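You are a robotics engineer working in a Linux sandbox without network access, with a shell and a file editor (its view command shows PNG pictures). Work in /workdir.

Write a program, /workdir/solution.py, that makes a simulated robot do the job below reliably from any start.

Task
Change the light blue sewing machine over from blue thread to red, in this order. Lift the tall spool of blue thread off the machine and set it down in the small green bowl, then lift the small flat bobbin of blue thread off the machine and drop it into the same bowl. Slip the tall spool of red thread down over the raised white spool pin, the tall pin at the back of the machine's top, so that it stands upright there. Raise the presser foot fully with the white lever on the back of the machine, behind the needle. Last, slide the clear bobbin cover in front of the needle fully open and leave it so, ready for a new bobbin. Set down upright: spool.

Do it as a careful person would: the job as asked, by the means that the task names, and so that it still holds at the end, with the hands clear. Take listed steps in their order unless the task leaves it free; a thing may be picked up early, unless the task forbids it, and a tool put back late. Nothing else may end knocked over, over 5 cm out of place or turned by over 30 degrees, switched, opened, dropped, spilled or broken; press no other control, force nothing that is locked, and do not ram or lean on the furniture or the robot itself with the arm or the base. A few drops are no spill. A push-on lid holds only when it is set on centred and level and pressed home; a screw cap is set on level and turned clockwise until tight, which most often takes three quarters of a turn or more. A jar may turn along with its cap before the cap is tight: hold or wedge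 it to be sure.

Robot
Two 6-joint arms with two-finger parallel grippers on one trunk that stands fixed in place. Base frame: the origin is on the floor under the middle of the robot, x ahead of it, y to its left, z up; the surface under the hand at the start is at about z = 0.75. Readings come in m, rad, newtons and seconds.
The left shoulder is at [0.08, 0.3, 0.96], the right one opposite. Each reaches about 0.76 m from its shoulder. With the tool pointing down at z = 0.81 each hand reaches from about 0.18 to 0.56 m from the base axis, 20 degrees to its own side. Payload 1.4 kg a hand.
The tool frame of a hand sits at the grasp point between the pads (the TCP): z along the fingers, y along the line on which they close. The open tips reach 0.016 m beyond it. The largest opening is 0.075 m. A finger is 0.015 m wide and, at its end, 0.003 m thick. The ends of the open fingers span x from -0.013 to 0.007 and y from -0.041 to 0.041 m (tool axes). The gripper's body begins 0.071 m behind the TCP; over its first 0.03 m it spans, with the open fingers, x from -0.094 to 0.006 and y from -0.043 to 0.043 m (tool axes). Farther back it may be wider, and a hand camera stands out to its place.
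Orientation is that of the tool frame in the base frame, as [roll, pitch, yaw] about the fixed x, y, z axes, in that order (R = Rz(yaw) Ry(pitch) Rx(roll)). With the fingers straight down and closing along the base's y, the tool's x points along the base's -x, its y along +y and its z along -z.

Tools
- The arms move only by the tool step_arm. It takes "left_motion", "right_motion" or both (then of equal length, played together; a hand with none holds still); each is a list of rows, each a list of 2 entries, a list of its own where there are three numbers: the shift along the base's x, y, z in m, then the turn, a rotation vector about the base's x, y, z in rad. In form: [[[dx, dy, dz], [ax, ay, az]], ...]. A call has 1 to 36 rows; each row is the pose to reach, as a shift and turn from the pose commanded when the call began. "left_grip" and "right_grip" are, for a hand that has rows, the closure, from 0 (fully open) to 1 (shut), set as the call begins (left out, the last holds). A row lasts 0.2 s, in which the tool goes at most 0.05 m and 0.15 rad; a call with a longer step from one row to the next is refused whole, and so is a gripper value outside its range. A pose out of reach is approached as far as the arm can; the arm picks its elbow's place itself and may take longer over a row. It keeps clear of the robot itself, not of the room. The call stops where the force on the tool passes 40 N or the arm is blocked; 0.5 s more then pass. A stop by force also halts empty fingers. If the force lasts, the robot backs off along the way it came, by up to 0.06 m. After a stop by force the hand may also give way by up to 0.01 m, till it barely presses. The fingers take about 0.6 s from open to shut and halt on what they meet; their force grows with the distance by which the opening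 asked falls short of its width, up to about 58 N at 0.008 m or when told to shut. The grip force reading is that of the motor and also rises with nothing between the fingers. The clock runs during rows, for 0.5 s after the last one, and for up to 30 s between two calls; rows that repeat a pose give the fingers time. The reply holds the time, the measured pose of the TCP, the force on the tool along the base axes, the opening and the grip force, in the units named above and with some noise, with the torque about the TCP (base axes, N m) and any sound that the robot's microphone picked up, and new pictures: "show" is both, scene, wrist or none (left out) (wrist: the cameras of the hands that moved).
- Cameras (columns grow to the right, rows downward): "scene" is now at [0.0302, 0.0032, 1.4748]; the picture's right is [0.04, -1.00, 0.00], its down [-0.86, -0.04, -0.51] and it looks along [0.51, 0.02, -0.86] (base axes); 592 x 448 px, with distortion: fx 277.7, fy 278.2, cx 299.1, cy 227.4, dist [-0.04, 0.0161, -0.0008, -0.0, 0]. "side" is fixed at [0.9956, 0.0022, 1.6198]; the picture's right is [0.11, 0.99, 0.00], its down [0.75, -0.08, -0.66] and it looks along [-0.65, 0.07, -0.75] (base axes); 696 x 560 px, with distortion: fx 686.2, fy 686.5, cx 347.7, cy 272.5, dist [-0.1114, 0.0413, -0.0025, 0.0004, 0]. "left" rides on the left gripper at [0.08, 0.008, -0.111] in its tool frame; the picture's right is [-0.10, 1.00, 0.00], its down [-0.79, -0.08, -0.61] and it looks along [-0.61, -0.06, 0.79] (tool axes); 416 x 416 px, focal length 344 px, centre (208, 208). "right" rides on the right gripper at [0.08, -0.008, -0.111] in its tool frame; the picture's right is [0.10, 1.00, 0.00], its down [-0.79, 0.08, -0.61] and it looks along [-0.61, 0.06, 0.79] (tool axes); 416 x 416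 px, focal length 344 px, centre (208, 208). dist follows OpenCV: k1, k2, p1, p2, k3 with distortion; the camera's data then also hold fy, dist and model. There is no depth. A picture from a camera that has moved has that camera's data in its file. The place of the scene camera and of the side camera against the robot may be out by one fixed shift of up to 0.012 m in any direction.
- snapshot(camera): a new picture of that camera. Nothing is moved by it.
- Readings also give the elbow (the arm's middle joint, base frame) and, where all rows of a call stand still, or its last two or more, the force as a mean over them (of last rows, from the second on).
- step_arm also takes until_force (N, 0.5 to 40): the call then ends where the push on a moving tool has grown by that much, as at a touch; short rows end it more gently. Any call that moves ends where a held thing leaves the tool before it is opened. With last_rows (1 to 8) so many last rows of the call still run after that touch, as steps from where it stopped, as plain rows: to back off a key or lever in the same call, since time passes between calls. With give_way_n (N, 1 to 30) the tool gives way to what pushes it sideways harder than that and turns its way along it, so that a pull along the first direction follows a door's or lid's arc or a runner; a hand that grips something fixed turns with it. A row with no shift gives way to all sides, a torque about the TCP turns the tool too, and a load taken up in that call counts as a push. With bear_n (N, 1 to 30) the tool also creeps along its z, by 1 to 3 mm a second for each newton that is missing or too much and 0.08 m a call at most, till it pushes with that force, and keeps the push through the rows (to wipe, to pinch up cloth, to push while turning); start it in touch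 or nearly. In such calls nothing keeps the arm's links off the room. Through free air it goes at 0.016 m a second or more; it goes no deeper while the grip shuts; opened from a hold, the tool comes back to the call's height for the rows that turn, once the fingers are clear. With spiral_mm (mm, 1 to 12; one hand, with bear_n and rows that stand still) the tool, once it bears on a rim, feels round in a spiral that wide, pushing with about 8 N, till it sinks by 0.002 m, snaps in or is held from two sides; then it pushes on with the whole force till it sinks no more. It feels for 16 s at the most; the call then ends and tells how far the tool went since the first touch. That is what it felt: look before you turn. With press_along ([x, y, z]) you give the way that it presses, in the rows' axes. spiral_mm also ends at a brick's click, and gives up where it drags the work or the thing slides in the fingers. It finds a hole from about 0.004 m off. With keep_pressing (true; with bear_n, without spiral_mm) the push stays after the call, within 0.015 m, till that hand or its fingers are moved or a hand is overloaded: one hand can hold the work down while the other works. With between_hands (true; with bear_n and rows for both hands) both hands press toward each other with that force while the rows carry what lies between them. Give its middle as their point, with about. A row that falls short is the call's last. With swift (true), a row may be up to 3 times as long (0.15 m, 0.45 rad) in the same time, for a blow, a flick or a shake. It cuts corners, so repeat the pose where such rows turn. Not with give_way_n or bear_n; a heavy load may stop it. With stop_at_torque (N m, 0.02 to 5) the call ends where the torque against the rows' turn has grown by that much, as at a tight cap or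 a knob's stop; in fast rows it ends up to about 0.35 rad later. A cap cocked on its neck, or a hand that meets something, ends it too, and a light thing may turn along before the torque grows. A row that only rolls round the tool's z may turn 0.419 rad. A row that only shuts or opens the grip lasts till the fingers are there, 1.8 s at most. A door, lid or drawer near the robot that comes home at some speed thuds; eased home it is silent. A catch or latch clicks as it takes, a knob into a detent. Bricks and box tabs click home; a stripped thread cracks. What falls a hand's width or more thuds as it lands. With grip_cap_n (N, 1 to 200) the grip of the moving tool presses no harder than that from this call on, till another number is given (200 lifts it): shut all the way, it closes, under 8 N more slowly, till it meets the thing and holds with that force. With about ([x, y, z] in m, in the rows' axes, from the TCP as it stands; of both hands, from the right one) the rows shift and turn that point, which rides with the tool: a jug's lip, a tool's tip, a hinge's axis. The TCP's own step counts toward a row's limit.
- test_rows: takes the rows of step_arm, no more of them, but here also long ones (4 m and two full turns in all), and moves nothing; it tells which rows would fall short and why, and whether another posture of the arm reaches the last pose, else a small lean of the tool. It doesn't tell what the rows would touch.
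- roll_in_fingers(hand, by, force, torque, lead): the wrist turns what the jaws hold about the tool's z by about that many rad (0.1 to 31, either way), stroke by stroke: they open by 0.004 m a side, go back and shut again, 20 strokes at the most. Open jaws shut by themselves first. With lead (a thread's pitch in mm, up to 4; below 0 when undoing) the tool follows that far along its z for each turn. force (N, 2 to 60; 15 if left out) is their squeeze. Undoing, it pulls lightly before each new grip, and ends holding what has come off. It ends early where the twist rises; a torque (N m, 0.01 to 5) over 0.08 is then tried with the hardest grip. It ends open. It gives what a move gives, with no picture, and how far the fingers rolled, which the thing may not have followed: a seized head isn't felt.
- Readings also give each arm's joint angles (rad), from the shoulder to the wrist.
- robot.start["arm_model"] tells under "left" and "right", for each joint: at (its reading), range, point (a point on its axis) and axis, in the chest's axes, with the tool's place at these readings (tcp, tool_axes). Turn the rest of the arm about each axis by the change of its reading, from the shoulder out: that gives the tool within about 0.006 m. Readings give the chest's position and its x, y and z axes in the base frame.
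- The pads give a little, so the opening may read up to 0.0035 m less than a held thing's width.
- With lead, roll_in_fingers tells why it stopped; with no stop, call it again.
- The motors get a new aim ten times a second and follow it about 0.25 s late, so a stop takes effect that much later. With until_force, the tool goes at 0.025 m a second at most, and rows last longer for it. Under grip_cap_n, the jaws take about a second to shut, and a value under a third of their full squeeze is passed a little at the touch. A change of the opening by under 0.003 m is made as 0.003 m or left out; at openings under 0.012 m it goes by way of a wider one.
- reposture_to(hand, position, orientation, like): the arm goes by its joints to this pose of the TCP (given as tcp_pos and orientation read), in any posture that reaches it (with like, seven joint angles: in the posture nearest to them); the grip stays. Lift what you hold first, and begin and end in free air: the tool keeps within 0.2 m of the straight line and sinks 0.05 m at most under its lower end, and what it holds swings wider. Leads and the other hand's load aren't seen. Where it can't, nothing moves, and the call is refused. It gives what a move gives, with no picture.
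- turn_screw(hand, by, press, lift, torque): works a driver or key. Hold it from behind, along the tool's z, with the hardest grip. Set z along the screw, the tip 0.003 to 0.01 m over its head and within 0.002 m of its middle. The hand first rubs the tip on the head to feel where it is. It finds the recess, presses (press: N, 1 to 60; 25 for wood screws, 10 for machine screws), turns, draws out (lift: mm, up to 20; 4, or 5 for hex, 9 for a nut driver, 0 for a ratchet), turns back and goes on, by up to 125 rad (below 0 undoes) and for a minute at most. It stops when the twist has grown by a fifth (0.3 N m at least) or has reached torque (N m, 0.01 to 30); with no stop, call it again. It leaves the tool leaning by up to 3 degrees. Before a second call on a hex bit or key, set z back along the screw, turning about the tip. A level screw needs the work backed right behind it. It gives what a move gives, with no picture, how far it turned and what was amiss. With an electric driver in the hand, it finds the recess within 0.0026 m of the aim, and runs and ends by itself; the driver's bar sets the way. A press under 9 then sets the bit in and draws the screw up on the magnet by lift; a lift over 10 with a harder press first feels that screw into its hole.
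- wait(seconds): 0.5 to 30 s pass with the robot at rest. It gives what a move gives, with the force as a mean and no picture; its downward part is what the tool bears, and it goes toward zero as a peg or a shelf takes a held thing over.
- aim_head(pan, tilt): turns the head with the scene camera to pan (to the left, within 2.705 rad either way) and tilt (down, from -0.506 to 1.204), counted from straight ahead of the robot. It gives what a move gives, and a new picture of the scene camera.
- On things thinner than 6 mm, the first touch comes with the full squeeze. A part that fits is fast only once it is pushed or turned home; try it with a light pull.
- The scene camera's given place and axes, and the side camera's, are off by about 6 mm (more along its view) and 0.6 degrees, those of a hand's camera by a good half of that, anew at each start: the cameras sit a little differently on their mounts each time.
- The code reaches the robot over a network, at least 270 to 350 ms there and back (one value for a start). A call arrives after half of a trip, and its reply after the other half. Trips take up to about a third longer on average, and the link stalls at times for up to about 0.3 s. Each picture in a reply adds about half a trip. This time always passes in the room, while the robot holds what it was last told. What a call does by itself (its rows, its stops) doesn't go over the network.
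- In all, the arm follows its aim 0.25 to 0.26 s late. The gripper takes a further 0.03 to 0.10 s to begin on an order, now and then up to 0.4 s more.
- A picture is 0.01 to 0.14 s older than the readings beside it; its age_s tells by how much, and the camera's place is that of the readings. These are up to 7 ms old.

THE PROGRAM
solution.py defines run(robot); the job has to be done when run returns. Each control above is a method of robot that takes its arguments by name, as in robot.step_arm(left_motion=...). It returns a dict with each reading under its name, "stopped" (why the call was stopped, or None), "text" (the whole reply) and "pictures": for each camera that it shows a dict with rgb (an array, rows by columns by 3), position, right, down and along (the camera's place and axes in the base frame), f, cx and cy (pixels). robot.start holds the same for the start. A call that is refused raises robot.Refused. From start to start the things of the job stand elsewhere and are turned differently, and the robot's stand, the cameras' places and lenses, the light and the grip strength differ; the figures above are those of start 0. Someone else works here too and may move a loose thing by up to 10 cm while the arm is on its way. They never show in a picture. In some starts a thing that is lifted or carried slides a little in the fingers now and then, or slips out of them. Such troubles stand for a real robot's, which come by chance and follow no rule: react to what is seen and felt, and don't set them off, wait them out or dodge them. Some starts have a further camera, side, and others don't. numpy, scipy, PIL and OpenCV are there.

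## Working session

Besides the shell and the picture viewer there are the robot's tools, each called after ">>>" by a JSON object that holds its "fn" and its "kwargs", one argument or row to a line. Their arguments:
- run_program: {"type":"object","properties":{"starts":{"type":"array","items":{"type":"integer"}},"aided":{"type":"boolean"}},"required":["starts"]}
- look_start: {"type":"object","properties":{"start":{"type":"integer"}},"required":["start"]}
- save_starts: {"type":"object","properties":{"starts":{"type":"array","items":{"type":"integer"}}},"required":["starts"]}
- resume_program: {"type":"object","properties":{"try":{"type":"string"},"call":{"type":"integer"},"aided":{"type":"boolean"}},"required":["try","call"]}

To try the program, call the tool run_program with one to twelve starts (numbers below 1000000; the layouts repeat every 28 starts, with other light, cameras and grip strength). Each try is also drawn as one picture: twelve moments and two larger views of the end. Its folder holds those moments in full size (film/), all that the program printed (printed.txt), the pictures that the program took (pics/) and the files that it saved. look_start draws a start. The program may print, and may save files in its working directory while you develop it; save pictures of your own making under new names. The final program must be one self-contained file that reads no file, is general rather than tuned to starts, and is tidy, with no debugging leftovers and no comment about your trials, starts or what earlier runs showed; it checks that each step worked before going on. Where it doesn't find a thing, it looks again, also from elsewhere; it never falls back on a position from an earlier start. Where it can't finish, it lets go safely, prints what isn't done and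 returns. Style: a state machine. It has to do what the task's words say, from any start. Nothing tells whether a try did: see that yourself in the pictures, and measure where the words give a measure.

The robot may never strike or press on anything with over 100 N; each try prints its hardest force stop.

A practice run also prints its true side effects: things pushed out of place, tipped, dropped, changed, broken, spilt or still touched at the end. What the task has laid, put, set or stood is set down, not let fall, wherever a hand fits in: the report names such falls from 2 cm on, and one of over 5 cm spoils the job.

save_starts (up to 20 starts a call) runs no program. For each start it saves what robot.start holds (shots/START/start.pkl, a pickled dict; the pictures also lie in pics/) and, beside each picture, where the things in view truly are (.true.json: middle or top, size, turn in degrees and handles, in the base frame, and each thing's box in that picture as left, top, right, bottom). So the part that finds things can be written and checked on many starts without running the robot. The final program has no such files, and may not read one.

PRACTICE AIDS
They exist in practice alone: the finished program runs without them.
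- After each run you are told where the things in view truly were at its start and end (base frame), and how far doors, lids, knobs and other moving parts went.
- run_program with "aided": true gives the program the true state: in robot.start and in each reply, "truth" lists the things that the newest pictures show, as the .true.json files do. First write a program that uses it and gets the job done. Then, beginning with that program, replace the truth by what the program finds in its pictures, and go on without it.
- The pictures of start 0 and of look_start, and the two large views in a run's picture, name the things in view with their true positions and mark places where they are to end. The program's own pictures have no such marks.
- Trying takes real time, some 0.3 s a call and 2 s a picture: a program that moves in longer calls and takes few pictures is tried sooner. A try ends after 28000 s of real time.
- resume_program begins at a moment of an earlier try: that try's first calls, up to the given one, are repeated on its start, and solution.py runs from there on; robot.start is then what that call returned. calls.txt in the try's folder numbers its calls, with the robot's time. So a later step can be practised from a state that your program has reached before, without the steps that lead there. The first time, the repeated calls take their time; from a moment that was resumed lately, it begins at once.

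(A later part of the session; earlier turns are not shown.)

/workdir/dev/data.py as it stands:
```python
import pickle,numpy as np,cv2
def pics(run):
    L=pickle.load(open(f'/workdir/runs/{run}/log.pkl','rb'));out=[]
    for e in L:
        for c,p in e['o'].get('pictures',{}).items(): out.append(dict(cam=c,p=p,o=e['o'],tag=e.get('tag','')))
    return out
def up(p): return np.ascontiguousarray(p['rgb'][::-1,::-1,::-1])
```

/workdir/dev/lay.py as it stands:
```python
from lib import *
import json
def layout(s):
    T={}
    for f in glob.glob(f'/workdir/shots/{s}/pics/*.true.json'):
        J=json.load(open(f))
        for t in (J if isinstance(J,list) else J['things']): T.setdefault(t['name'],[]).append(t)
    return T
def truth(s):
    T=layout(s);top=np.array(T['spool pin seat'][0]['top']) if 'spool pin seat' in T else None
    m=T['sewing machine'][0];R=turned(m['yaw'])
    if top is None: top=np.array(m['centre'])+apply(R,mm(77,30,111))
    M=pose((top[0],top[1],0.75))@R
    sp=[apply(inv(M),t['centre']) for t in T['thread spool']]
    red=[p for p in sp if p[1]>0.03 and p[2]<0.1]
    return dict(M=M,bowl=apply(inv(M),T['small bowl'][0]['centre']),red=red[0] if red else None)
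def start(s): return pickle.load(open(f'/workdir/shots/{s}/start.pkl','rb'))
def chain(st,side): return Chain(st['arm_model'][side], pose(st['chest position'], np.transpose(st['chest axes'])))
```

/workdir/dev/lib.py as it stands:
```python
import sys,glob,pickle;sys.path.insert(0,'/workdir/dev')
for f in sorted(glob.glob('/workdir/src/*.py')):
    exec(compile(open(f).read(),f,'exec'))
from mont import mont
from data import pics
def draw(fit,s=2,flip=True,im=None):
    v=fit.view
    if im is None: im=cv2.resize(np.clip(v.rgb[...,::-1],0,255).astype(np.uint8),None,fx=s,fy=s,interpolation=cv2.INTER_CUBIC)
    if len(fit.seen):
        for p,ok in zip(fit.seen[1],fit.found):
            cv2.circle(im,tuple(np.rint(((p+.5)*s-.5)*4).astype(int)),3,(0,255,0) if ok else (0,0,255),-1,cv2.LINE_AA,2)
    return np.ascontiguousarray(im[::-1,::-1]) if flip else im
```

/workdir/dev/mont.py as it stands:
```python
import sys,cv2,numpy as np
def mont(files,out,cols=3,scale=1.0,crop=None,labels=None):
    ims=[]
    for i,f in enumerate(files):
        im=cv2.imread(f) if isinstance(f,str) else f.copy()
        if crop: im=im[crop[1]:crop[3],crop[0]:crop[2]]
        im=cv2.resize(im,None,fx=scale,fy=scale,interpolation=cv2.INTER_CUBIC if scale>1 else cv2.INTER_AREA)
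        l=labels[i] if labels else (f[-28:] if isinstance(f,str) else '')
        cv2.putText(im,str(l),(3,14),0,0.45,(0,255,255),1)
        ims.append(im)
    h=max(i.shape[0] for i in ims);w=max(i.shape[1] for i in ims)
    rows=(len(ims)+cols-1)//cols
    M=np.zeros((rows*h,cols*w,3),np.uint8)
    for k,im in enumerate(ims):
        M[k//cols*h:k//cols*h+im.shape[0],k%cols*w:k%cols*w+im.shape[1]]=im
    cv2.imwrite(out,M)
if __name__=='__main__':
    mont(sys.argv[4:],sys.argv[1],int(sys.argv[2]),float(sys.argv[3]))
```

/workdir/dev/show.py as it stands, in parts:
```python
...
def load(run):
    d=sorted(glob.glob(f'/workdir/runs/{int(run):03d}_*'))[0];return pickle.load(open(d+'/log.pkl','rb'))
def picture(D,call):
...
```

```bash
cd /workdir && cat src/g_arm.py src/h_find.py src/i_plan.py
```

```text
# ---------------------------------------------------------------- an arm

class Trouble(Exception):
    """A step could not be carried out."""


class Arm:
    """Moves one arm in the machine's frame, and looks through its camera."""

    LAG = np.array([6, 12, 9, 5, 5, 5]) * 1e-3       # by so much each joint trails its command
    PLAY = np.array([2.8, 0, 0, 0, 0, 0]) * 1e-3     # the first joint has no weight on it to take up its play
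    SHAKE = np.outer([.75, -.65, .55, -.45, .37, -.28, .15, 0], [10, 35, -28, 25, 18, 18]) * 1e-3
    SHOULDER = np.eye(6)[1]
    SETTLING = 0.6 * DEGREE                          # the most that a link's deflection changes in a row
    OPEN, SPAN = 75 * MM, 0.58                       # the widest gap; the wrist's farthest distance from the shoulder

    def __init__(self, robot, side):
        self.robot, self.side = robot, side
        start = robot.start
        self.chain = Chain(start['arm_model'][side], pose(start['chest position'], np.transpose(start['chest axes'])))
        self.q = self.chain.rest
        self._read(start)
        self.command = self.reading
        self.calibration = self.room = self.other = None
        self.load = self.held = None                 # the thing in the hand, and its pose in the tool frame
        parked = hand_pose((0.28, 0.3 if side == 'left' else -0.3, 1.05), 0, 50)
        self.parked = self.chain.solve(parked, self.chain.rest)[0]
        view = View(start['pictures'][side])
        guess = inv(view.camera) @ self.reading
        fit = Fit(view, fingers_shape(self.gap), guess, carried(spread([2, 2, 4], 0.2), inv(guess)))
        self.camera = inv(fit.pose if fit.share > 0.5 else guess)

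    def move_in(self, room, base, other):
        self.room, self.calibration, self.other = room, Calibration(self.chain, base), other

    @property
    def tool(self):
        return self.calibration.tool(self.q)

    @property
    def shoulder(self):
        return self.calibration.joints(self.q)[1]

    def _read(self, reply):
        value = lambda name: np.array(reply[f'{self.side}_{name}'], float)
        self.reading = pose(value('tcp_pos'), Rotation.from_euler('xyz', value('orientation')).as_matrix())
        self.motors = self.chain.sharpened(value('joint angles')[self.chain.used], self.reading)
        self.q = np.clip(self.q, self.motors - self.PLAY, self.motors + self.PLAY)
        self.gap = float(value('finger_gap'))

    # ------------------------------------------------------------ moving

    def _send(self, commands, **options):
        rows = difference(commands, self.command)
        reply = self.robot.step_arm(**{f'{self.side}_motion': rows.reshape(-1, 2, 3).tolist()}, **options)
        self._read(reply)
        self.command = self.reading if reply['stopped'] else commands[-1]
        if self.load and not self.spans(self.load):
            lost, self.load = self.load, None
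            raise Trouble(f'the {lost.name} slipped out of the fingers')
        return reply

    def _play(self, commands):
        """Send the commanded poses in rows that are short enough. Tells whether nothing stopped the arm."""
        rows = [self.command]
        for command in commands:
            count = self._rows_for(rows[-1], command, 45 * MM, 0.14)
            rows += list(between(rows[-1], command, np.arange(1, count + 1) / count))
        return not any(self._send(np.array(rows[i:i + 36]))['stopped'] for i in range(1, len(rows), 36))

    @staticmethod
    def _rows_for(A, B, shift, turn):
        step = difference(A, B)
        return int(max(length(step[:3]) / shift, length(step[3:]) / turn)) + 1

    def follow(self, postures, afresh=False):
        """Go through the postures, one a row, leading each joint by its lag. Tells whether nothing stopped the arm."""
        postures = self._unhurried(postures)
        lag = self.chain.solve(self.command, self.q, limited=False)[0] - self.q
        lag = np.clip(lag, -self.LAG, self.LAG) if afresh else lag
        leads = []
        for step in np.diff(np.r_[[self.q], postures], axis=0):
            way = np.sign(step) * (np.abs(step) > 3e-4)
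            ahead = np.maximum(way * lag, -self.LAG)
            lag = np.where(way, way * np.maximum(ahead, np.minimum(ahead + 2 * np.abs(step), self.LAG)), lag)
            leads.append(lag)
        before = postures[np.abs(postures[:, 0] - postures[-1, 0]) > 3 * self.PLAY[0]]
        self.q = before[-1] if len(before) else self.q
        return self._play(self.chain.forward(postures + leads)[0][[*range(len(leads)), -1]])

    def _unhurried(self, postures):
        """The same way with rows put in wherever the links would not settle as fast as the motors move."""
        if self.calibration is None:
            return postures
        way = np.r_[[self.q], postures]
        counts = np.abs(np.diff(self.calibration.deflection(way), axis=0)).max(1) // self.SETTLING + 1
        return np.concatenate([np.linspace(a, b, int(n) + 1)[1:] for a, b, n in zip(way, postures, counts)])

    def sweep(self, start, end):
        """Postures on the joints' straight way, a row apart."""
        tools = self.chain.forward(np.linspace(start, end, 5))[0]
        steps = difference(tools[1:], tools[:-1])
        count = int(4 * max(length(steps[:, :3]).max() / (32 * MM), length(steps[:, 3:]).max() / 0.11)) + 1
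        return np.linspace(start, end, count + 1)[1:]

    def settle(self, goal):
        """Shake the joints free of their friction, ever more gently, so that they come to rest at a posture nearby."""
        if self._play(self.chain.forward(goal + self.SHAKE)[0]):
            self.q, self.command = self.motors, between(self.command, self.reading, [0.6])[0]

    def travel(self, goal, margin=25 * MM):
        """Go to a posture, round whatever is in the way."""
        for _ in range(3):
            stops = [self.q, *self._route(goal, margin), goal]
            way = [self.sweep(a, b) for a, b in zip(stops, stops[1:]) if length(a - b) > 1e-6]
            if not way or self.follow(np.concatenate(way), afresh=True):
                return
        raise Trouble(f'the {self.side} arm is stopped on its way')

    def park(self):
        if np.abs(self.q - self.parked).max() > 0.05:
            if self.room:
                self.travel(self.parked)
            else:
                self.follow(self.sweep(self.q, self.parked))

    def go(self, target, margin=20 * MM):
        """Travel to a pose in free air and come to rest there."""
        goal = self.posture_for(target)
        self.travel(goal, margin)
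        self.settle(goal)

    def glide(self, target, step=8 * MM, afresh=False):
        """Go straight to a pose, by `step` a row."""
        for _ in range(2):
            count = self._rows_for(self.tool, target, step, step / 0.15)
            way = between(self.tool, target, np.arange(1, count + 1) / count)
            if self.follow(self.calibration.solve(way, self.q)[0], afresh):
                return
        raise Trouble(f'the {self.side} hand is stopped')

    def lower(self, target, within):
        """Come down on a pose from above, until the hand is within that height of it or bears on something."""
        height = np.inf
        for _ in range(4):
            last, height = height, (place(self.tool) - place(target))[2]
            if height < within or last - height < 0.5 * MM:
                break
            self.glide(target, 3 * MM)
        return (place(self.tool) - place(target))[2]

    def dip_way(self, point):
        """How a point on the hand moves, for each metre that it sinks, when the shoulder alone lowers the arm."""
        moved = apply(self.calibration.tool(self.q + 1e-3 * self.SHOULDER), point) - apply(self.tool, point)
        return moved / -moved[2], 1e-3 / -moved[2]

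    def dip(self, point, depth):
        """Lower a point on the hand by the shoulder alone; the other joints stay where their friction holds them."""
        height = apply(self.tool, point)[2] - depth
        for _ in range(3):
            depth = apply(self.tool, point)[2] - height
            if depth > 1.5 * MM:
                steps = np.linspace(0, depth, int(depth / (2.5 * MM)) + 2)[1:]
                self.follow(self.q + np.outer(steps * self.dip_way(point)[1], self.SHOULDER))

    def shove(self, shift, step=4 * MM):
        """Shift the command, whether the hand can follow or not: the soft joints turn what it lacks into a push."""
        count = int(length(shift) / step) + 1
        shift = axes(self.calibration.base).T @ shift
        return self._play(shifted(self.command, np.outer(np.r_[np.arange(1, count + 1) / count, 1], shift)))

    def push(self, shift, spare):
        """Move the hand against whatever resists, with the command running ahead by no more than `spare`."""
        way, goal, left = unit(shift), place(self.tool) + shift, length(shift) + spare
        while left > MM and (goal - place(self.tool)) @ way > 0:
            step = min(max((goal - place(self.tool)) @ way, 4 * MM), left)
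            self.shove(step * way)
            left -= step

    def set_gap(self, gap, **options):
        closure = float(np.clip(1 - gap / self.OPEN, 0, 1))
        self._send(self.command[None], **{f'{self.side}_grip': closure}, **options)

    def spans(self, thing):
        """Whether the fingers stand as far apart as the thing is wide."""
        return -5 * MM < self.gap - 2 * thing.radius < 4 * MM

    def let_go(self, gap):
        self.load = None
        self.set_gap(gap)

    # ------------------------------------------------------------ planning

    def posture_for(self, target):
        for start in (self.q, self.chain.rest):
            q, reached = self.calibration.solve(target, start)
            if reached:
                return q
        raise Trouble(f'the place is out of the {self.side} arm\'s reach')

    def _balls(self, q, gaps):
        centres, radii = hand_balls(gaps, self.camera)
        links, link_radii = arm_balls(self.calibration.joints(q))
        return np.concatenate([apply(self.calibration.tool(q), centres), links], -2), np.r_[radii, link_radii]

    def _bulk(self, q):
        """Centres and radii of a few balls that hold the forearm and the hand with room to spare."""
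        links, radii = arm_balls(self.calibration.joints(q))
        hand = apply(self.calibration.tool(q), [mm(0, 0, -15), mm(-40, 0, -85), mm(-40, 0, -150), place(self.camera)])
        return np.concatenate([links, hand], -2), np.r_[radii + 10 * MM, mm(50, 70, 50, 30)]

    def clearances(self, q):
        """At each posture, the least distance of the arm and its load from each solid and from the other arm."""
        centres, radii = self._balls(q, [self.gap])
        if self.load:
            axis = np.outer([0.2, 0.5, 0.8], 2 * self.load.middle)
            centres = np.concatenate([centres, apply(self.calibration.tool(q) @ self.held, axis)], -2)
            radii = np.r_[radii, np.full(3, 1.1 * self.load.radius)]
        (mine, my_radii), (others, other_radii) = self._bulk(q), self.other._bulk(self.other.q)
        apart = (length(mine[..., None, :] - others) - other_radii - my_radii[:, None]).min((-1, -2))
        return np.concatenate([self.room.clearances(centres, radii), apart[..., None]], -1)

    def is_cramped(self):
        return self.room.clearances(*self._balls(self.q, [self.gap]), ['clutter']).min() < 15 * MM

    def rate(self, tools, gaps, ignore=(), margin=3 * MM):
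        """The cost of working through each row of tool poses; infinite where the arm cannot reach or does not fit."""
        cost = np.full(tools.shape[:-3], np.inf)
        hopeful = (length(apply(tools, mm(0, 0, -185)) - self.shoulder) < self.SPAN) & (place(tools @ self.camera)[..., 2] > 0)
        left = np.array(hopeful.all(-1))
        if left.any():
            q, reached = self.calibration.solve(tools[left], self.chain.rest)
            left[left], q = reached.all(-1), q[reached.all(-1)]
        if left.any():
            clear = np.concatenate([self.room.clearances(*self._balls(some, gaps), (*ignore, 'clutter')).min((-1, -2))
                                    for some in np.array_split(q, len(q) // 100 + 1)])
            tight = 0.15 / (self.calibration.slack(q).min(-1) + 0.03) + 3 * margin / np.maximum(clear, margin)
            cost[left] = np.where(clear > margin, tight, np.inf)
        return cost

    def _is_free(self, start, end, margin):
        """Whether the joints' straight way keeps `margin` clear of each solid, or as clear as its ends do."""
        tools = self.chain.forward(np.array([start, end]))[0]
        way = np.linspace(start, end, self._rows_for(*tools, 12 * MM, 0.06) + 2)
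        clear = self.clearances(way)
        gone = np.r_[0, np.cumsum(length(np.diff(place(self.chain.forward(way)[0]), axis=0)))][:, None]
        eased = np.minimum(clear[0] + 0.15 * gone, clear[-1] + 0.15 * (gone[-1] - gone))
        return np.all(clear >= np.minimum(margin, eased - 2 * MM))

    def _route(self, goal, margin):
        """Postures to go by: none if the way is free, or else the cheapest of some raised and drawn-back ones."""
        if self._is_free(self.q, goal, margin):
            return []
        vias = []
        for end, q in zip(self.calibration.tool(np.array([self.q, goal])), (self.q, goal)):
            rise, retreat, aside = grid((0, 40, 100, 180, 280), (0, 50, 120, 200), (-80, 0, 80)) * MM
            backward = -unit((end[:3, 2] - 0.3 * end[:3, 0]) * [1, 1, 0])
            shifts = np.outer(rise, UP) + np.outer(retreat, backward) + np.outer(aside, np.cross(UP, backward))
            postures, reached = self.calibration.solve(shifted(end, shifts), q)
            postures = np.r_[postures[reached], [self.parked]]
            vias.append([q] + list(postures[self.clearances(postures).min(-1) > margin]))
        cost = lambda *way: length(np.diff(way, axis=0) * [2, 2, 1.5, 1, 1, 0.5]).sum()
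        known = {}

        def is_free(a, b):
            key = a.tobytes() + b.tobytes()
            if key not in known:
                known[key] = self._is_free(a, b, margin)
            return known[key]
        for a, b in sorted(itertools.product(*vias), key=lambda via: cost(self.q, *via, goal)):
            if len(known) < 500 and is_free(self.q, a) and is_free(b, goal) and is_free(a, b):
                return [a, b]
        raise Trouble(f'the {self.side} arm finds no free way')

    # ------------------------------------------------------------ looking

    def picture(self, beside_other=False):
        """A picture taken at rest, without the hand itself and, if asked, without the other hand."""
        view = View(self._send(self.command[None], show='wrist')['pictures'][self.side])
        view.camera = self.tool @ self.camera
        for hull in hand_hulls(self.gap, self.camera)[:-1]:
            view.hide(apply(self.tool, hull), 2)
        for hull in hand_hulls(self.other.gap, self.other.camera) if beside_other else ():
            view.hide(apply(self.other.tool, hull), 4)
        return view

    def correct(self, view):
        """Fit the machine in a picture just taken and learn from it. Tells whether the fit was good."""
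        doubt = carried(2 * self.calibration.doubt(self.q) + spread(0.7, 0.15), self.tool)
        fit = Fit(view, MACHINE, inv(view.camera), doubt)
        good = fit.count >= 40 and fit.share > 0.55
        if good:
            tool = inv(self.camera @ fit.pose)
            noise = np.linalg.inv(fit.information + np.linalg.inv(spread(50, 10)))
            self.calibration.learn(self.q, tool, carried(noise, inv(tool)))
            view.camera = self.tool @ self.camera
        return good

    def look(self, beside_other=False):
        view = self.picture(beside_other)
        self.correct(view)
        return view

    def face(self, point, heading, elevation, distance, margin=30 * MM, below=10, roll=0):
        """Bring the camera as near as it can come to this view of a point, `below` degrees under the picture's middle."""
        swing, rise, farther = grid(range(-60, 61, 10), range(-21, 31, 7), (-40, 0, 40, 90, 150, 230))
        sights = hand_pose(point, heading + swing, elevation + rise, roll) @ pose(-np.outer(distance + farther * MM, UP))
        tools = sights @ turned(90) @ turned(-below, ALONG) @ inv(self.camera)
        cost = (swing / 15) ** 2 + (rise / 10) ** 2 + (farther / 50) ** 2
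        cost += self.rate(tools[:, None], [self.gap], ('plate', 'mast'), margin)
        if not MACHINE.solid(point):
            cost[MACHINE.hides(np.tile(point, (len(cost), 1)), place(sights))] = np.inf
        for best in np.argsort(cost)[:np.isfinite(cost).sum()]:
            if self.clearances(self.posture_for(tools[best])).min() > 25 * MM:
                return self.go(tools[best], 25 * MM)
        raise Trouble(f'the {self.side} arm finds no place to look from')

    def bearing(self, point):
        return heading_of(point - self.shoulder)

    def calibrate(self):
        """Look at the machine from several sides, from far off at first. Tells whether enough of the views served."""
        outward = np.sign(self.bearing(MIDDLE) + (20 if self.side == 'right' else -20))
        views = ((5, 28, 420, 0), (35, 18, 340, 12), (-10, 35, 340, -12), (15, 8, 300, 0), (25, 30, 400, 0), (0, 15, 380, 8))
        for swing, elevation, distance, roll in views:
            count = len(self.calibration.postures)
            if count < 4:
                self.face(MIDDLE, self.bearing(MIDDLE) + outward * swing, elevation, distance * MM,
                          (90, 55, 45, 40)[count] * MM, 6, roll)
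                self.look()
        return len(self.calibration.postures) >= 3


# ---------------------------------------------------------------- finding things

TABLE_HEIGHT = 0.75


def find_machine(view):
    """The machine's pose in the base frame from a picture of the scene camera, or None."""
    inside = grid(range(-205, 60, 26), (-72, -30, 12), (55, 140, 175, 230)).T * MM
    inside = inside[MACHINE.solid(inside) == MACHINE.IN_BODY]
    tint = view.tint('light blue') * view.clear
    x, y, yaw = grid(np.arange(0.3, 0.95, 0.02), np.arange(-0.6, 0.7, 0.02), range(0, 360, 15))
    guesses = pose(np.c_[x, y, np.full(len(x), TABLE_HEIGHT)]) @ turned(yaw)
    scores = np.concatenate([view.at(tint, view.project(apply(inv(view.camera) @ some, inside))).mean(1)
                             for some in np.array_split(guesses, 20)])
    fits = []
    for _ in range(4):
        best = scores.argmax()
        fits.append(Fit(view, MACHINE, inv(view.camera) @ guesses[best], spread([15, 12, 7], [0.6, 0.6, 5])))
        scores[np.abs((yaw - yaw[best] + 180) % 360 - 180) < 20] = 0
    fit = max(fits, key=lambda fit: fit.count * fit.share)
    return view.camera @ fit.pose if fit.count > 30 and fit.share > 0.55 else None


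def spot(view, thing, floor=0.0):
    """Places where the thing would explain a patch of its colour, as (how well, pose); the best comes first.

    It may rest on the machine's top or, beside the machine, at the height `floor`.
    """
    tinted = cv2.morphologyEx(np.uint8(view.tint(thing.colour) > 0.5), cv2.MORPH_CLOSE, np.ones((3, 3))) & view.clear
    eye, found = place(view.camera), []
    for contour in cv2.findContours(tinted, cv2.RETR_EXTERNAL, cv2.CHAIN_APPROX_SIMPLE)[0]:
        patch = cv2.convexHull(np.float32(contour + grid((-.5, .5), (-.5, .5)).T).reshape(-1, 2))
        area = cv2.contourArea(patch)
        if area < 16:
            continue
        options = []
        for height, rest in itertools.product((floor, TOP), thing.rests):
            middle, aim = apply(rest, thing.middle), centroid(patch)
            for _ in range(2):
                ray = axes(view.camera) @ view.rays(aim)[0]
                reach = (height + middle[2] - eye[2]) / ray[2]
                foot = shifted(rest, eye + reach * ray - middle)
                points = apply(inv(view.camera) @ foot, thing.patch(apply(inv(foot), eye)))
                if not 0.06 < reach < 1.5 or len(points) < 6:
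                    break
                drawn = cv2.convexHull(np.float32(view.project(points)))
                if not 0.3 < cv2.contourArea(drawn) / area < 4:
                    break
                aim = aim + centroid(patch) - centroid(drawn)
            else:
                middle = apply(foot, thing.middle)
                on_machine = MACHINE.solid(np.r_[middle[:2], 30 * MM if height == floor else TOP - 6 * MM]) != MACHINE.AIR
                if on_machine == (height == TOP) and not MACHINE.hides(middle[None], eye)[0]:
                    shared = cv2.intersectConvexConvex(patch, drawn)[0]
                    options.append((shared / (area + cv2.contourArea(drawn) - shared) - 0.05 * is_lying(rest), foot))
        if options:
            found.append(max(options, key=lambda option: option[0]))
    return sorted(found, key=lambda option: -option[0])


def blue_in_bowl(view, bowl, spool):
    """The area of blue thread that shows inside the bowl beside the spool."""
    outline = lambda points: cv2.convexHull(np.int32(np.rint(view.project(apply(inv(view.camera), points)))))
    inside = np.zeros_like(view.clear)
    cv2.fillConvexPoly(inside, outline(apply(bowl, 52 * MM * fan(UP, 5) + BOWL.height * UP)), 1)
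    cv2.fillConvexPoly(inside, outline(apply(spool, np.r_[tuple(14.5 * MM * fan(UP, 5) + z * UP for z in mm(0, 44))])), 0)
    pixel = length(place(bowl) - place(view.camera)) / view.focal[0]
    return np.sum(inside * view.clear * (view.tint('blue') > 0.3)) * pixel ** 2


def opening(view, part):
    """How far a moving part is open, as a share of its travel, or None if the picture does not show it."""
    doubt = spread(0.6, 0.3) + 0.1 ** 2 * np.outer(part.travel, part.travel)
    fits = [Fit(view, part.shape, inv(view.camera) @ part.shut @ twist_pose(share * part.travel), doubt)
            for share in np.linspace(0, 1, 5)]
    fit = max(fits, key=lambda fit: fit.count * fit.share)
    if fit.count < 15 or fit.share < 0.6:
        return None
    return pose_twist(inv(part.shut) @ view.camera @ fit.pose) @ part.travel / (part.travel @ part.travel)


def centroid(polygon):
    moments = cv2.moments(polygon)
    return np.array([moments['m10'], moments['m01']]) / moments['m00']


def is_lying(foot):
    return abs(foot[2, 2]) < 0.8


def recognise(view, thing, foot, doubt):
    """The pose of a thing that rests within about `doubt` mm of `foot`, or None if the picture does not show it there."""
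    lean = [6, 6, 0.1] if is_lying(foot) else [1, 1, 0.1]
    shift = axes(foot).T @ spread([doubt, doubt, 1.5], 0)[:3, :3] @ axes(foot)
    covariance = spread(0, lean)
    covariance[:3, :3] = shift
    fit = Fit(view, thing.shape, inv(view.camera) @ foot, carried(covariance, pose(thing.middle)))
    if fit.count < 12 or fit.share < 0.55:
        return None
    seen = view.camera @ fit.pose
    return seen if is_lying(foot) else pose(place(seen))


# ---------------------------------------------------------------- choosing how to hold a reel

Way = namedtuple('Way', 'cost tool')
SPINS = turned(np.arange(0, 360, 10))
REST_SPOTS = pose([mm(x, y, 236) for x, y in ((-52, -8), (-80, -8), (-98, -35), (-135, -40), (-165, -40))])
TABLE_SPOTS = pose([mm(x, y, 0) for x, y in ((-60, 90), (-170, 90), (-200, -150), (-20, -160))])


def lift_at(foot):
    """How far a reel has to rise to be free of the place where it rests."""
    on_top = place(foot)[2] > TOP - 10 * MM and length(place(foot) - place(PIN)) > 15 * MM
    return (30 if on_top else 60) * MM * UP


def before(tool):
    """Where the open hand stands before it reaches in for a grip, and after it has let go."""
    return shifted(tool @ pose(mm(0, 0, -42)), 6 * MM * UP)


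def ways(arm, reel, feet, grips):
    """For each grip, the best way for the arm to take the reel from one of the poses `feet` or to leave it there."""
    tools = feet @ grips[:, None]
    stations = np.stack([before(tools), tools, shifted(tools, lift_at(feet[0]))], -3)
    cost = arm.rate(stations, [reel.opening, 2 * reel.radius], [reel.name], (1.2 if reel is BOBBIN else 2.5) * MM)
    cost += np.maximum(place(feet)[:, 2] - place(feet)[:, 2].min(), 0) / (15 * MM) * (not is_lying(feet[0]))
    return Way(cost.min(1), tools[np.arange(len(grips)), cost.argmin(1)])


def alike(reel, foot):
    """The poses in which a reel fills the same space."""
    over = pose(2 * reel.middle) @ turned(180, ALONG)
    return np.concatenate([foot @ SPINS, foot @ over @ SPINS]) if is_lying(foot) else foot @ SPINS


def drop_spots(bowl):
    """Poses inside the bowl, round its middle, from which the bobbin may fall."""
    swing, height = grid((0, 70, -70), (26, 46))
    beside = pose(-35 * MM * level(swing) + np.outer(height * MM, UP))
    return (bowl @ SPINS[::3, None] @ beside).reshape(-1, 4, 4)
```

```bash
cd /workdir && cut -c1-220 runs/022_start1/out.txt | tail -60
```

```text
  #72 r look 41 0.62 ok moved [ 0.9  0.1  0.3 -0.1  0.1 -0. ] at [-93.5 -35.7 269.2] h10 p40
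    recognise blue spool 104 0.96 [-94.9 -36.2 235.9] guess [-95.5 -36.6 235.4] 
  #73 gap 24.6
  #74 glide miss [ 0.7  0.6  2.2  0.2 -0.3  0. ] q3 1.11
== CARRY #74 t=309
  #75 r look 20 0.25 BAD moved [0. 0. 0. 0. 0. 0.] at [-93.  -35.  300.9] h10 p40
    hold True 66 0.96 [-1.4  0.8 -0.6  0.4  2.4 -0.1]
== STAND_IN_BOWL #75 t=312
  #78 r look 16 0.76 BAD moved [0. 0. 0. 0. 0. 0.] at [-350.4 -101.3  103.5] h89 p37
    hold True 61 0.88 [-0.4 -0.2 -1.  -0.1 -3.4  0. ]
    recognise bowl 71 0.90 [-353.7 -102.     1.3] guess [-352.4 -101.3   -0.1] 
  #79 glide miss [-2.  -0.7 -0.4  0.5  0.7 -0.4] q3 2.54
  #80 glide miss [-1.8 -1.  -0.3 -0.1  0.3  0.2] q3 2.54
  #81 gap 44.3
  #82 glide miss [ 3.  -0.4  2.8  0.  -0.1  0.2] q3 2.47
== FIND #82 t=343
  #85 gap 75.1
  #86 r look 65 0.67 ok moved [-0.1 -0.6  0.1 -0.1  0.  -0. ] at [-415.9 -155.3  129.8] h45 p67
    recognise blue spool 48 0.94 [-355.7 -102.9    7.9] guess [-355.6 -103.1    8.3] 
Done: stand the blue spool in the bowl.
== FIND #86 t=351
  #89 r look 79 0.80 ok moved [ 0.4  0.1  0.1 -0.   0.   0. ] at [-85.2 -67.3 309.3] h23 p47
    recognise blue bobbin 24 0.96 [ 20.4 -22.8 239.3] guess [ 19.2 -23.1 240. ] 
== GRASP #89 t=360
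  #92 gap 35.9
  #93 r look 69 0.49 BAD moved [0. 0. 0. 0. 0. 0.] at [-13.6 -51.4 274.6] h41 p24
    recognise blue bobbin 35 1.00 [ 22.  -20.6 241. ] guess [ 20.4 -22.8 239.3] 
  #94 glide miss [ 1.2 -0.9  2.3 -0.1 -0.4  0.5] q3 1.00
  #95 r look 91 1.00 ok moved [-0.9  0.3 -0.7  0.1  0.1 -0.1] at [ 16.4 -26.1 256.7] h40 p24
    recognise blue bobbin 20 0.45 None guess [ 22.  -20.6 241. ] 
GRASP: the blue bobbin is not where it was
== RECOVER #95 t=379
  #96 glide miss [ 0.8 -0.7 -3.5 -0.5  0.2  0.6] q3 1.20
== FIND #96 t=383
  #99 gap 74.8
  #100 r look 63 0.63 ok moved [ 0.5 -0.  -0.8 -0.  -0.   0. ] at [-82.7 -66.4 305.4] h20 p47
    recognise blue bobbin 24 1.00 [ 17.9 -23.1 240.2] guess [ 22.  -20.6 241. ] 
== GRASP #100 t=391
  #103 gap 34.8
  #104 r look 91 0.72 ok moved [ 0.5 -1.4 -0.6  0.1  0.1 -0.1] at [-17.3 -54.2 277.9] h40 p24
    recognise blue bobbin 36 1.00 [ 20.9 -21.2 240. ] guess [ 17.9 -23.1 240.2] 
  #105 glide miss [ 1.4 -0.7  4.3  0.4 -0.8  0.2] q3 1.02
  #106 r look 86 1.00 ok moved [-0.1  0.  -0.1  0.   0.  -0. ] at [ 16.2 -26.9 258.3] h40 p23
    recognise blue bobbin 22 0.48 None guess [ 20.9 -21.2 240. ] 
GRASP: the blue bobbin is not where it was
== RECOVER #106 t=410
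  #107 glide miss [-0.2 -0.6 -3.4 -0.1  0.6  0. ] q3 1.22
== FIND #107 t=413
  #110 gap 74.8
  #111 r look 57 0.70 ok moved [0.1 0.1 0.  0.  0.  0. ] at [-86.  -68.1 313.2] h20 p46
    recognise blue bobbin 26 1.00 [ 20.4 -23.1 239.2] guess [ 20.9 -21.2 240. ] 
== GRASP #111 t=422
  #114 gap 35.1
  #115 r look 79 0.59 ok moved [ 0.4 -0.2  0.  -0.   0.  -0. ] at [-14.2 -52.4 274.3] h40 p24
    recognise blue bobbin 36 1.00 [ 21.4 -20.3 239.9] guess [ 20.4 -23.1 239.2] 
  #116 glide miss [ 0.6 -0.5  2.2  0.  -0.3  0. ] q3 1.01
  #117 r look 89 0.98 ok moved [ 0.  0.  0. -0. -0.  0.] at [ 16.1 -25.7 256.2] h40 p24
    recognise blue bobbin 16 0.36 None guess [ 21.4 -20.3 239.9] 
GRASP: the blue bobbin is not where it was
DEV STOP
```

```bash
cd /workdir/dev && python - <<'E'
import re
s=open('show.py').read()
s=s.replace("""    d=sorted(glob.glob(f'/workdir/runs/{int(run):03d}_*'))[0];return""","""    run,_,st=str(run).partition('s');d=sorted(glob.glob(f'/workdir/runs/{int(run):03d}_start{st or "*"}'))[0];return""")
open('show.py','w').write(s)
E
python show.py 22s1 93,95,106,117 2; tail -22 ../runs/022_start38/out.txt | cut -c1-200;  tail -22 ../runs/022_start21/out.txt | cut -c1-200
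```

```text
[93, 95, 106, 117]
  #81 glide miss [ 0.5  0.2  1.1  0.  -0.1 -0. ] q3 1.00
  #82 r look 78 0.92 ok moved [-0.1 -0.1  0.  -0.  -0.  -0. ] at [ 15.1 -26.4 254.4] h40 p24
    recognise blue bobbin 21 0.47 None guess [ 18.7 -23.4 239.9] 
GRASP: the blue bobbin is not where it was
== RECOVER #82 t=255
  #83 glide miss [ 1.   0.5 -0.7  0.2  0.  -0. ] q3 1.20
== FIND #83 t=259
  #86 gap 75.0
  #87 r look 80 0.93 ok moved [ 0.1 -0.   0.   0.   0.  -0. ] at [-90.9 -65.4 309.6] h20 p46
    recognise blue bobbin 25 1.00 [ 17.5 -23.5 240.3] guess [ 18.7 -23.4 239.9] 
== GRASP #87 t=269
  #90 gap 34.9
  #91 r look 103 0.87 ok moved [ 0.  -0.1 -0.1  0.   0.  -0. ] at [-15.7 -52.1 274.9] h40 p24
    recognise blue bobbin 37 1.00 [ 18.  -23.8 240. ] guess [ 17.5 -23.5 240.3] 
  #92 glide miss [ 0.7  0.6  4.   0.2 -0.5  0.1] q3 1.00
  #93 r look 78 0.90 ok moved [ 0.1 -0.   0.   0.  -0.  -0. ] at [ 14.8 -26.5 257.5] h40 p23
    recognise blue bobbin 27 0.56 [ 18.7 -23.1 239.9] guess [ 18.  -23.8 240. ] 
  #94 glide miss [ 0.3  0.1  2.4 -0.  -0.3 -0.2] q3 1.00
  #95 r look 74 0.94 ok moved [-0.  0.  0. -0.  0. -0.] at [ 15.  -26.2 255.6] h40 p24
    recognise blue bobbin 23 0.50 None guess [ 18.7 -23.1 239.9] 
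GRASP: the blue bobbin is not where it was
DEV STOP
  #128 gap 44.1
  #129 l look 60 0.95 ok moved [ 0.5 -0.3  0.1 -0.  -0.   0. ] at [-179.1   -0.6  276.2] h-70 p4
    recognise red spool 49 0.57 [-164.1  -43.1  237.1] guess [-164.6  -40.   236.8] 
  #130 glide miss [ 1.4 -1.2  1.7 -0.  -0.5 -0.1] q3 1.73
  #131 l look 13 0.76 BAD moved [0. 0. 0. 0. 0. 0.] at [-162.8  -44.4  273.9] h-70 p4
    recognise red spool 29 0.27 None guess [-164.1  -43.1  237.1] 
GRASP: the red spool is not where it was
== RECOVER #131 t=530
  #132 glide miss [ 1.2 -1.   0.3 -0.1 -0.4  0.2] q3 1.89
== FIND #132 t=534
  #135 gap 75.0
  #136 l look 127 0.76 ok moved [-0.1 -0.1  0.  -0.  -0.  -0. ] at [-238.1   27.3  332.2] h-43 p53
    recognise red spool 54 0.95 [-165.6  -39.7  237.4] guess [-164.1  -43.1  237.1] 
== GRASP #136 t=546
  #139 gap 43.5
  #140 l look 57 0.93 ok moved [ 0. -0. -0.  0. -0.  0.] at [-180.1   -0.8  278.9] h-70 p4
    recognise red spool 53 0.60 [-163.8  -42.7  237.1] guess [-165.6  -39.7  237.4] 
  #141 glide miss [-0.5 -0.4 -0.2  0.1 -0.4 -0.1] q3 1.74
  #142 l look 18 1.00 BAD moved [0. 0. 0. 0. 0. 0.] at [-164.2  -43.3  271.9] h-70 p4
    recognise red spool 22 0.21 None guess [-163.8  -42.7  237.1] 
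GRASP: the red spool is not where it was
DEV STOP
```

View /tmp/m.png

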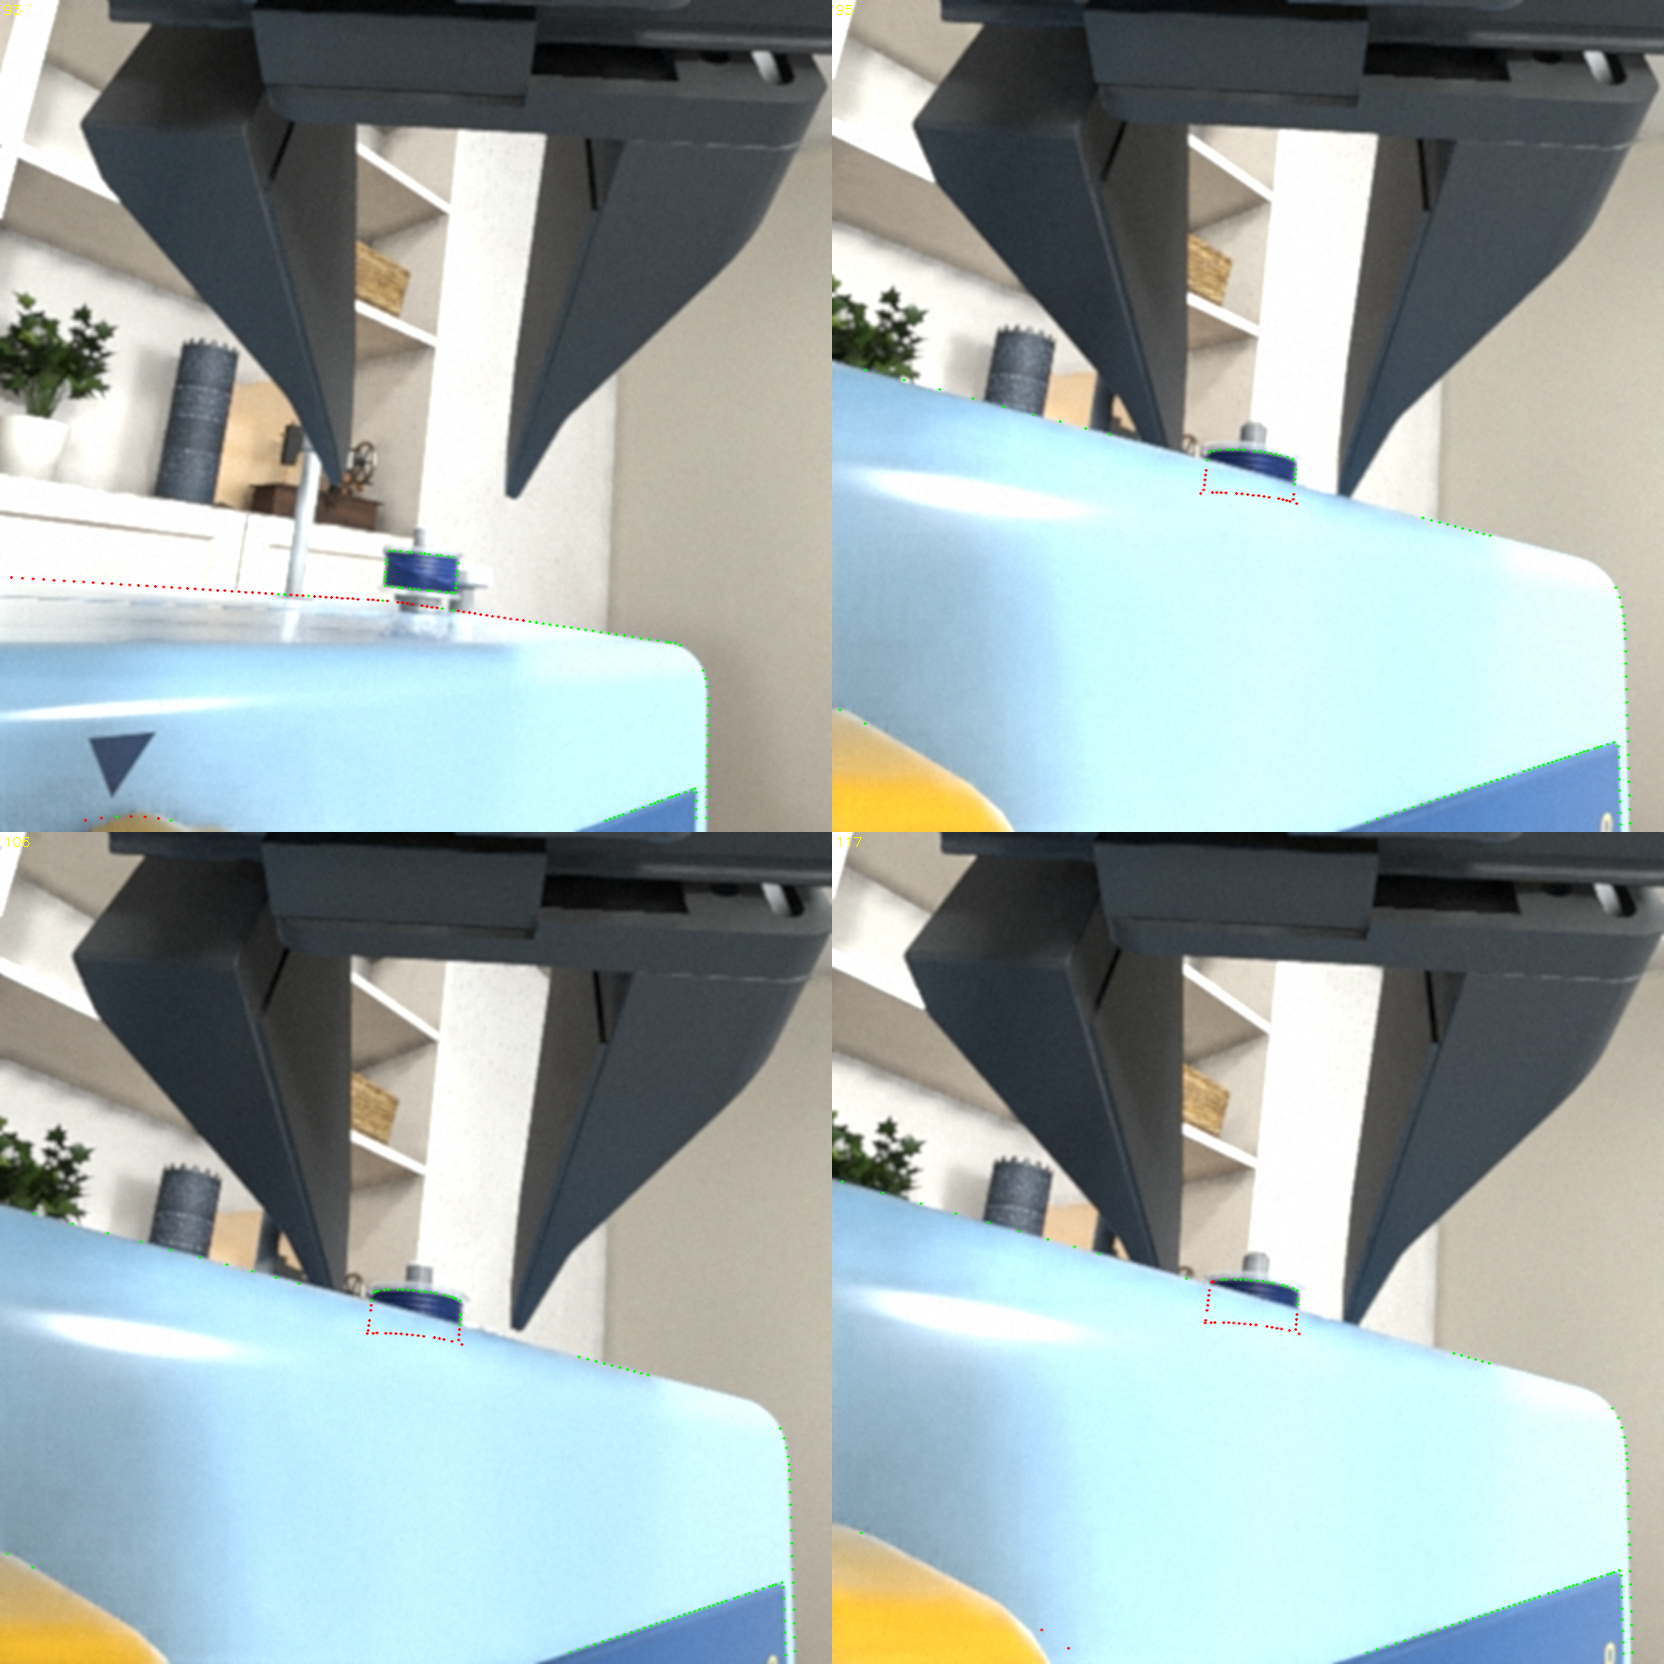

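```bash
cd /workdir/dev && python show.py 22s21 129,131,136,142 1; cut -c1-200 ../runs/022_start4/out.txt | head -30
```

```text
[129, 131, 136, 142]
== SURVEY #0 t=1
SURVEY: the right arm finds no place to look from
== RECOVER #3 t=10
== SURVEY #3 t=10
SURVEY: the right arm finds no place to look from
== RECOVER #4 t=14
== SURVEY #4 t=14
SURVEY: the right arm finds no place to look from
DEV STOP
```

View /tmp/m.png

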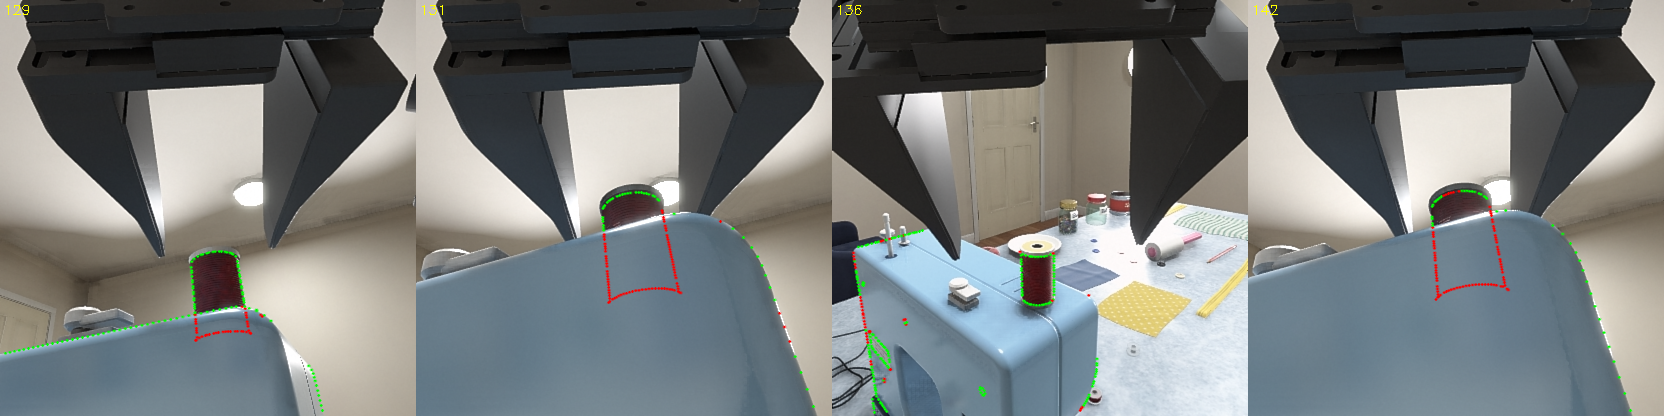

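```bash
cd /workdir/dev && cat fake.py lib.py
```

```text
from lay import *
import time
np.set_printoptions(linewidth=200, suppress=True, precision=1)
class FakeRobot:
    Refused=KeyError
    def __init__(s,st): s.start=st
def fake_job(s,j4=(0,0)):
    st=start(s);T=truth(s);job=Job(FakeRobot(st));job.base=inv(T['M']);job.room=Room(job.base)
    for a,b,o in ((*job.arms,j4[0]),(*job.arms[::-1],j4[1])):
        a.move_in(job.room,job.base,b);a.calibration.errors[3]=np.radians(o);a.q=a.parked
    job.note(BLUE_SPOOL,PIN);job.note(BOBBIN,WINDER);job.note(BOWL,pose(T['bowl']*[1,1,0]));job.note(RED_SPOOL,pose(T['red']*[1,1,0]))
    job.to_do.pop(0)
    return job
def hp(tool): return 'h%.0f p%.0f'%(heading_of(-tool[:3,0]*.5+tool[:3,2]),-np.degrees(np.arcsin(tool[2,2])))
def plan(job):
    t=time.time();reel=job.reel;foot=job.places[reel]
    takes=[ways(arm,reel,alike(reel,foot),reel.grips) for arm in job.arms]
    take=np.array([w.cost for w in takes])+reel.insecurity
    cost=job.costs(job.destinations(),take);direct=cost.min();tag='direct'
    if cost.min()>7:
        stand,onward=job.detours();via=take+stand+onward[:,None,None]
        if via.min()<direct: tag='via%d'%via.min((1,2)).argmin()
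        cost=np.minimum(cost,via.min(0))
    side,grip=np.unravel_index(cost.argmin(),cost.shape)
    return '%s %s %.1f(%.1f) %s g%d %.0fs'%('LR'[side],tag,cost.min(),direct,hp(takes[side].tool[grip]),grip%5,time.time()-t)
if __name__=='__main__':
  for s in map(int,sys.argv[1].split(',')):
    for j4 in map(float,sys.argv[2].split(',')):
        job=fake_job(s,(j4,j4));out=[plan(job)]
        job.note(BLUE_SPOOL,shifted(job.places[BOWL],BOWL_FLOOR*UP));job.to_do.pop(0);out.append(plan(job))
        del job.room.solids[BOBBIN.name];job.to_do.pop(0);out.append(plan(job))
        print(s,j4,' | '.join(out),flush=True)
import sys,glob,pickle;sys.path.insert(0,'/workdir/dev')
for f in sorted(glob.glob('/workdir/src/*.py')):
    exec(compile(open(f).read(),f,'exec'))
from mont import mont
from data import pics
def draw(fit,s=2,flip=True,im=None):
    v=fit.view
    if im is None: im=cv2.resize(np.clip(v.rgb[...,::-1],0,255).astype(np.uint8),None,fx=s,fy=s,interpolation=cv2.INTER_CUBIC)
    if len(fit.seen):
        for p,ok in zip(fit.seen[1],fit.found):
            cv2.circle(im,tuple(np.rint(((p+.5)*s-.5)*4).astype(int)),3,(0,255,0) if ok else (0,0,255),-1,cv2.LINE_AA,2)
    return np.ascontiguousarray(im[::-1,::-1]) if flip else im
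```

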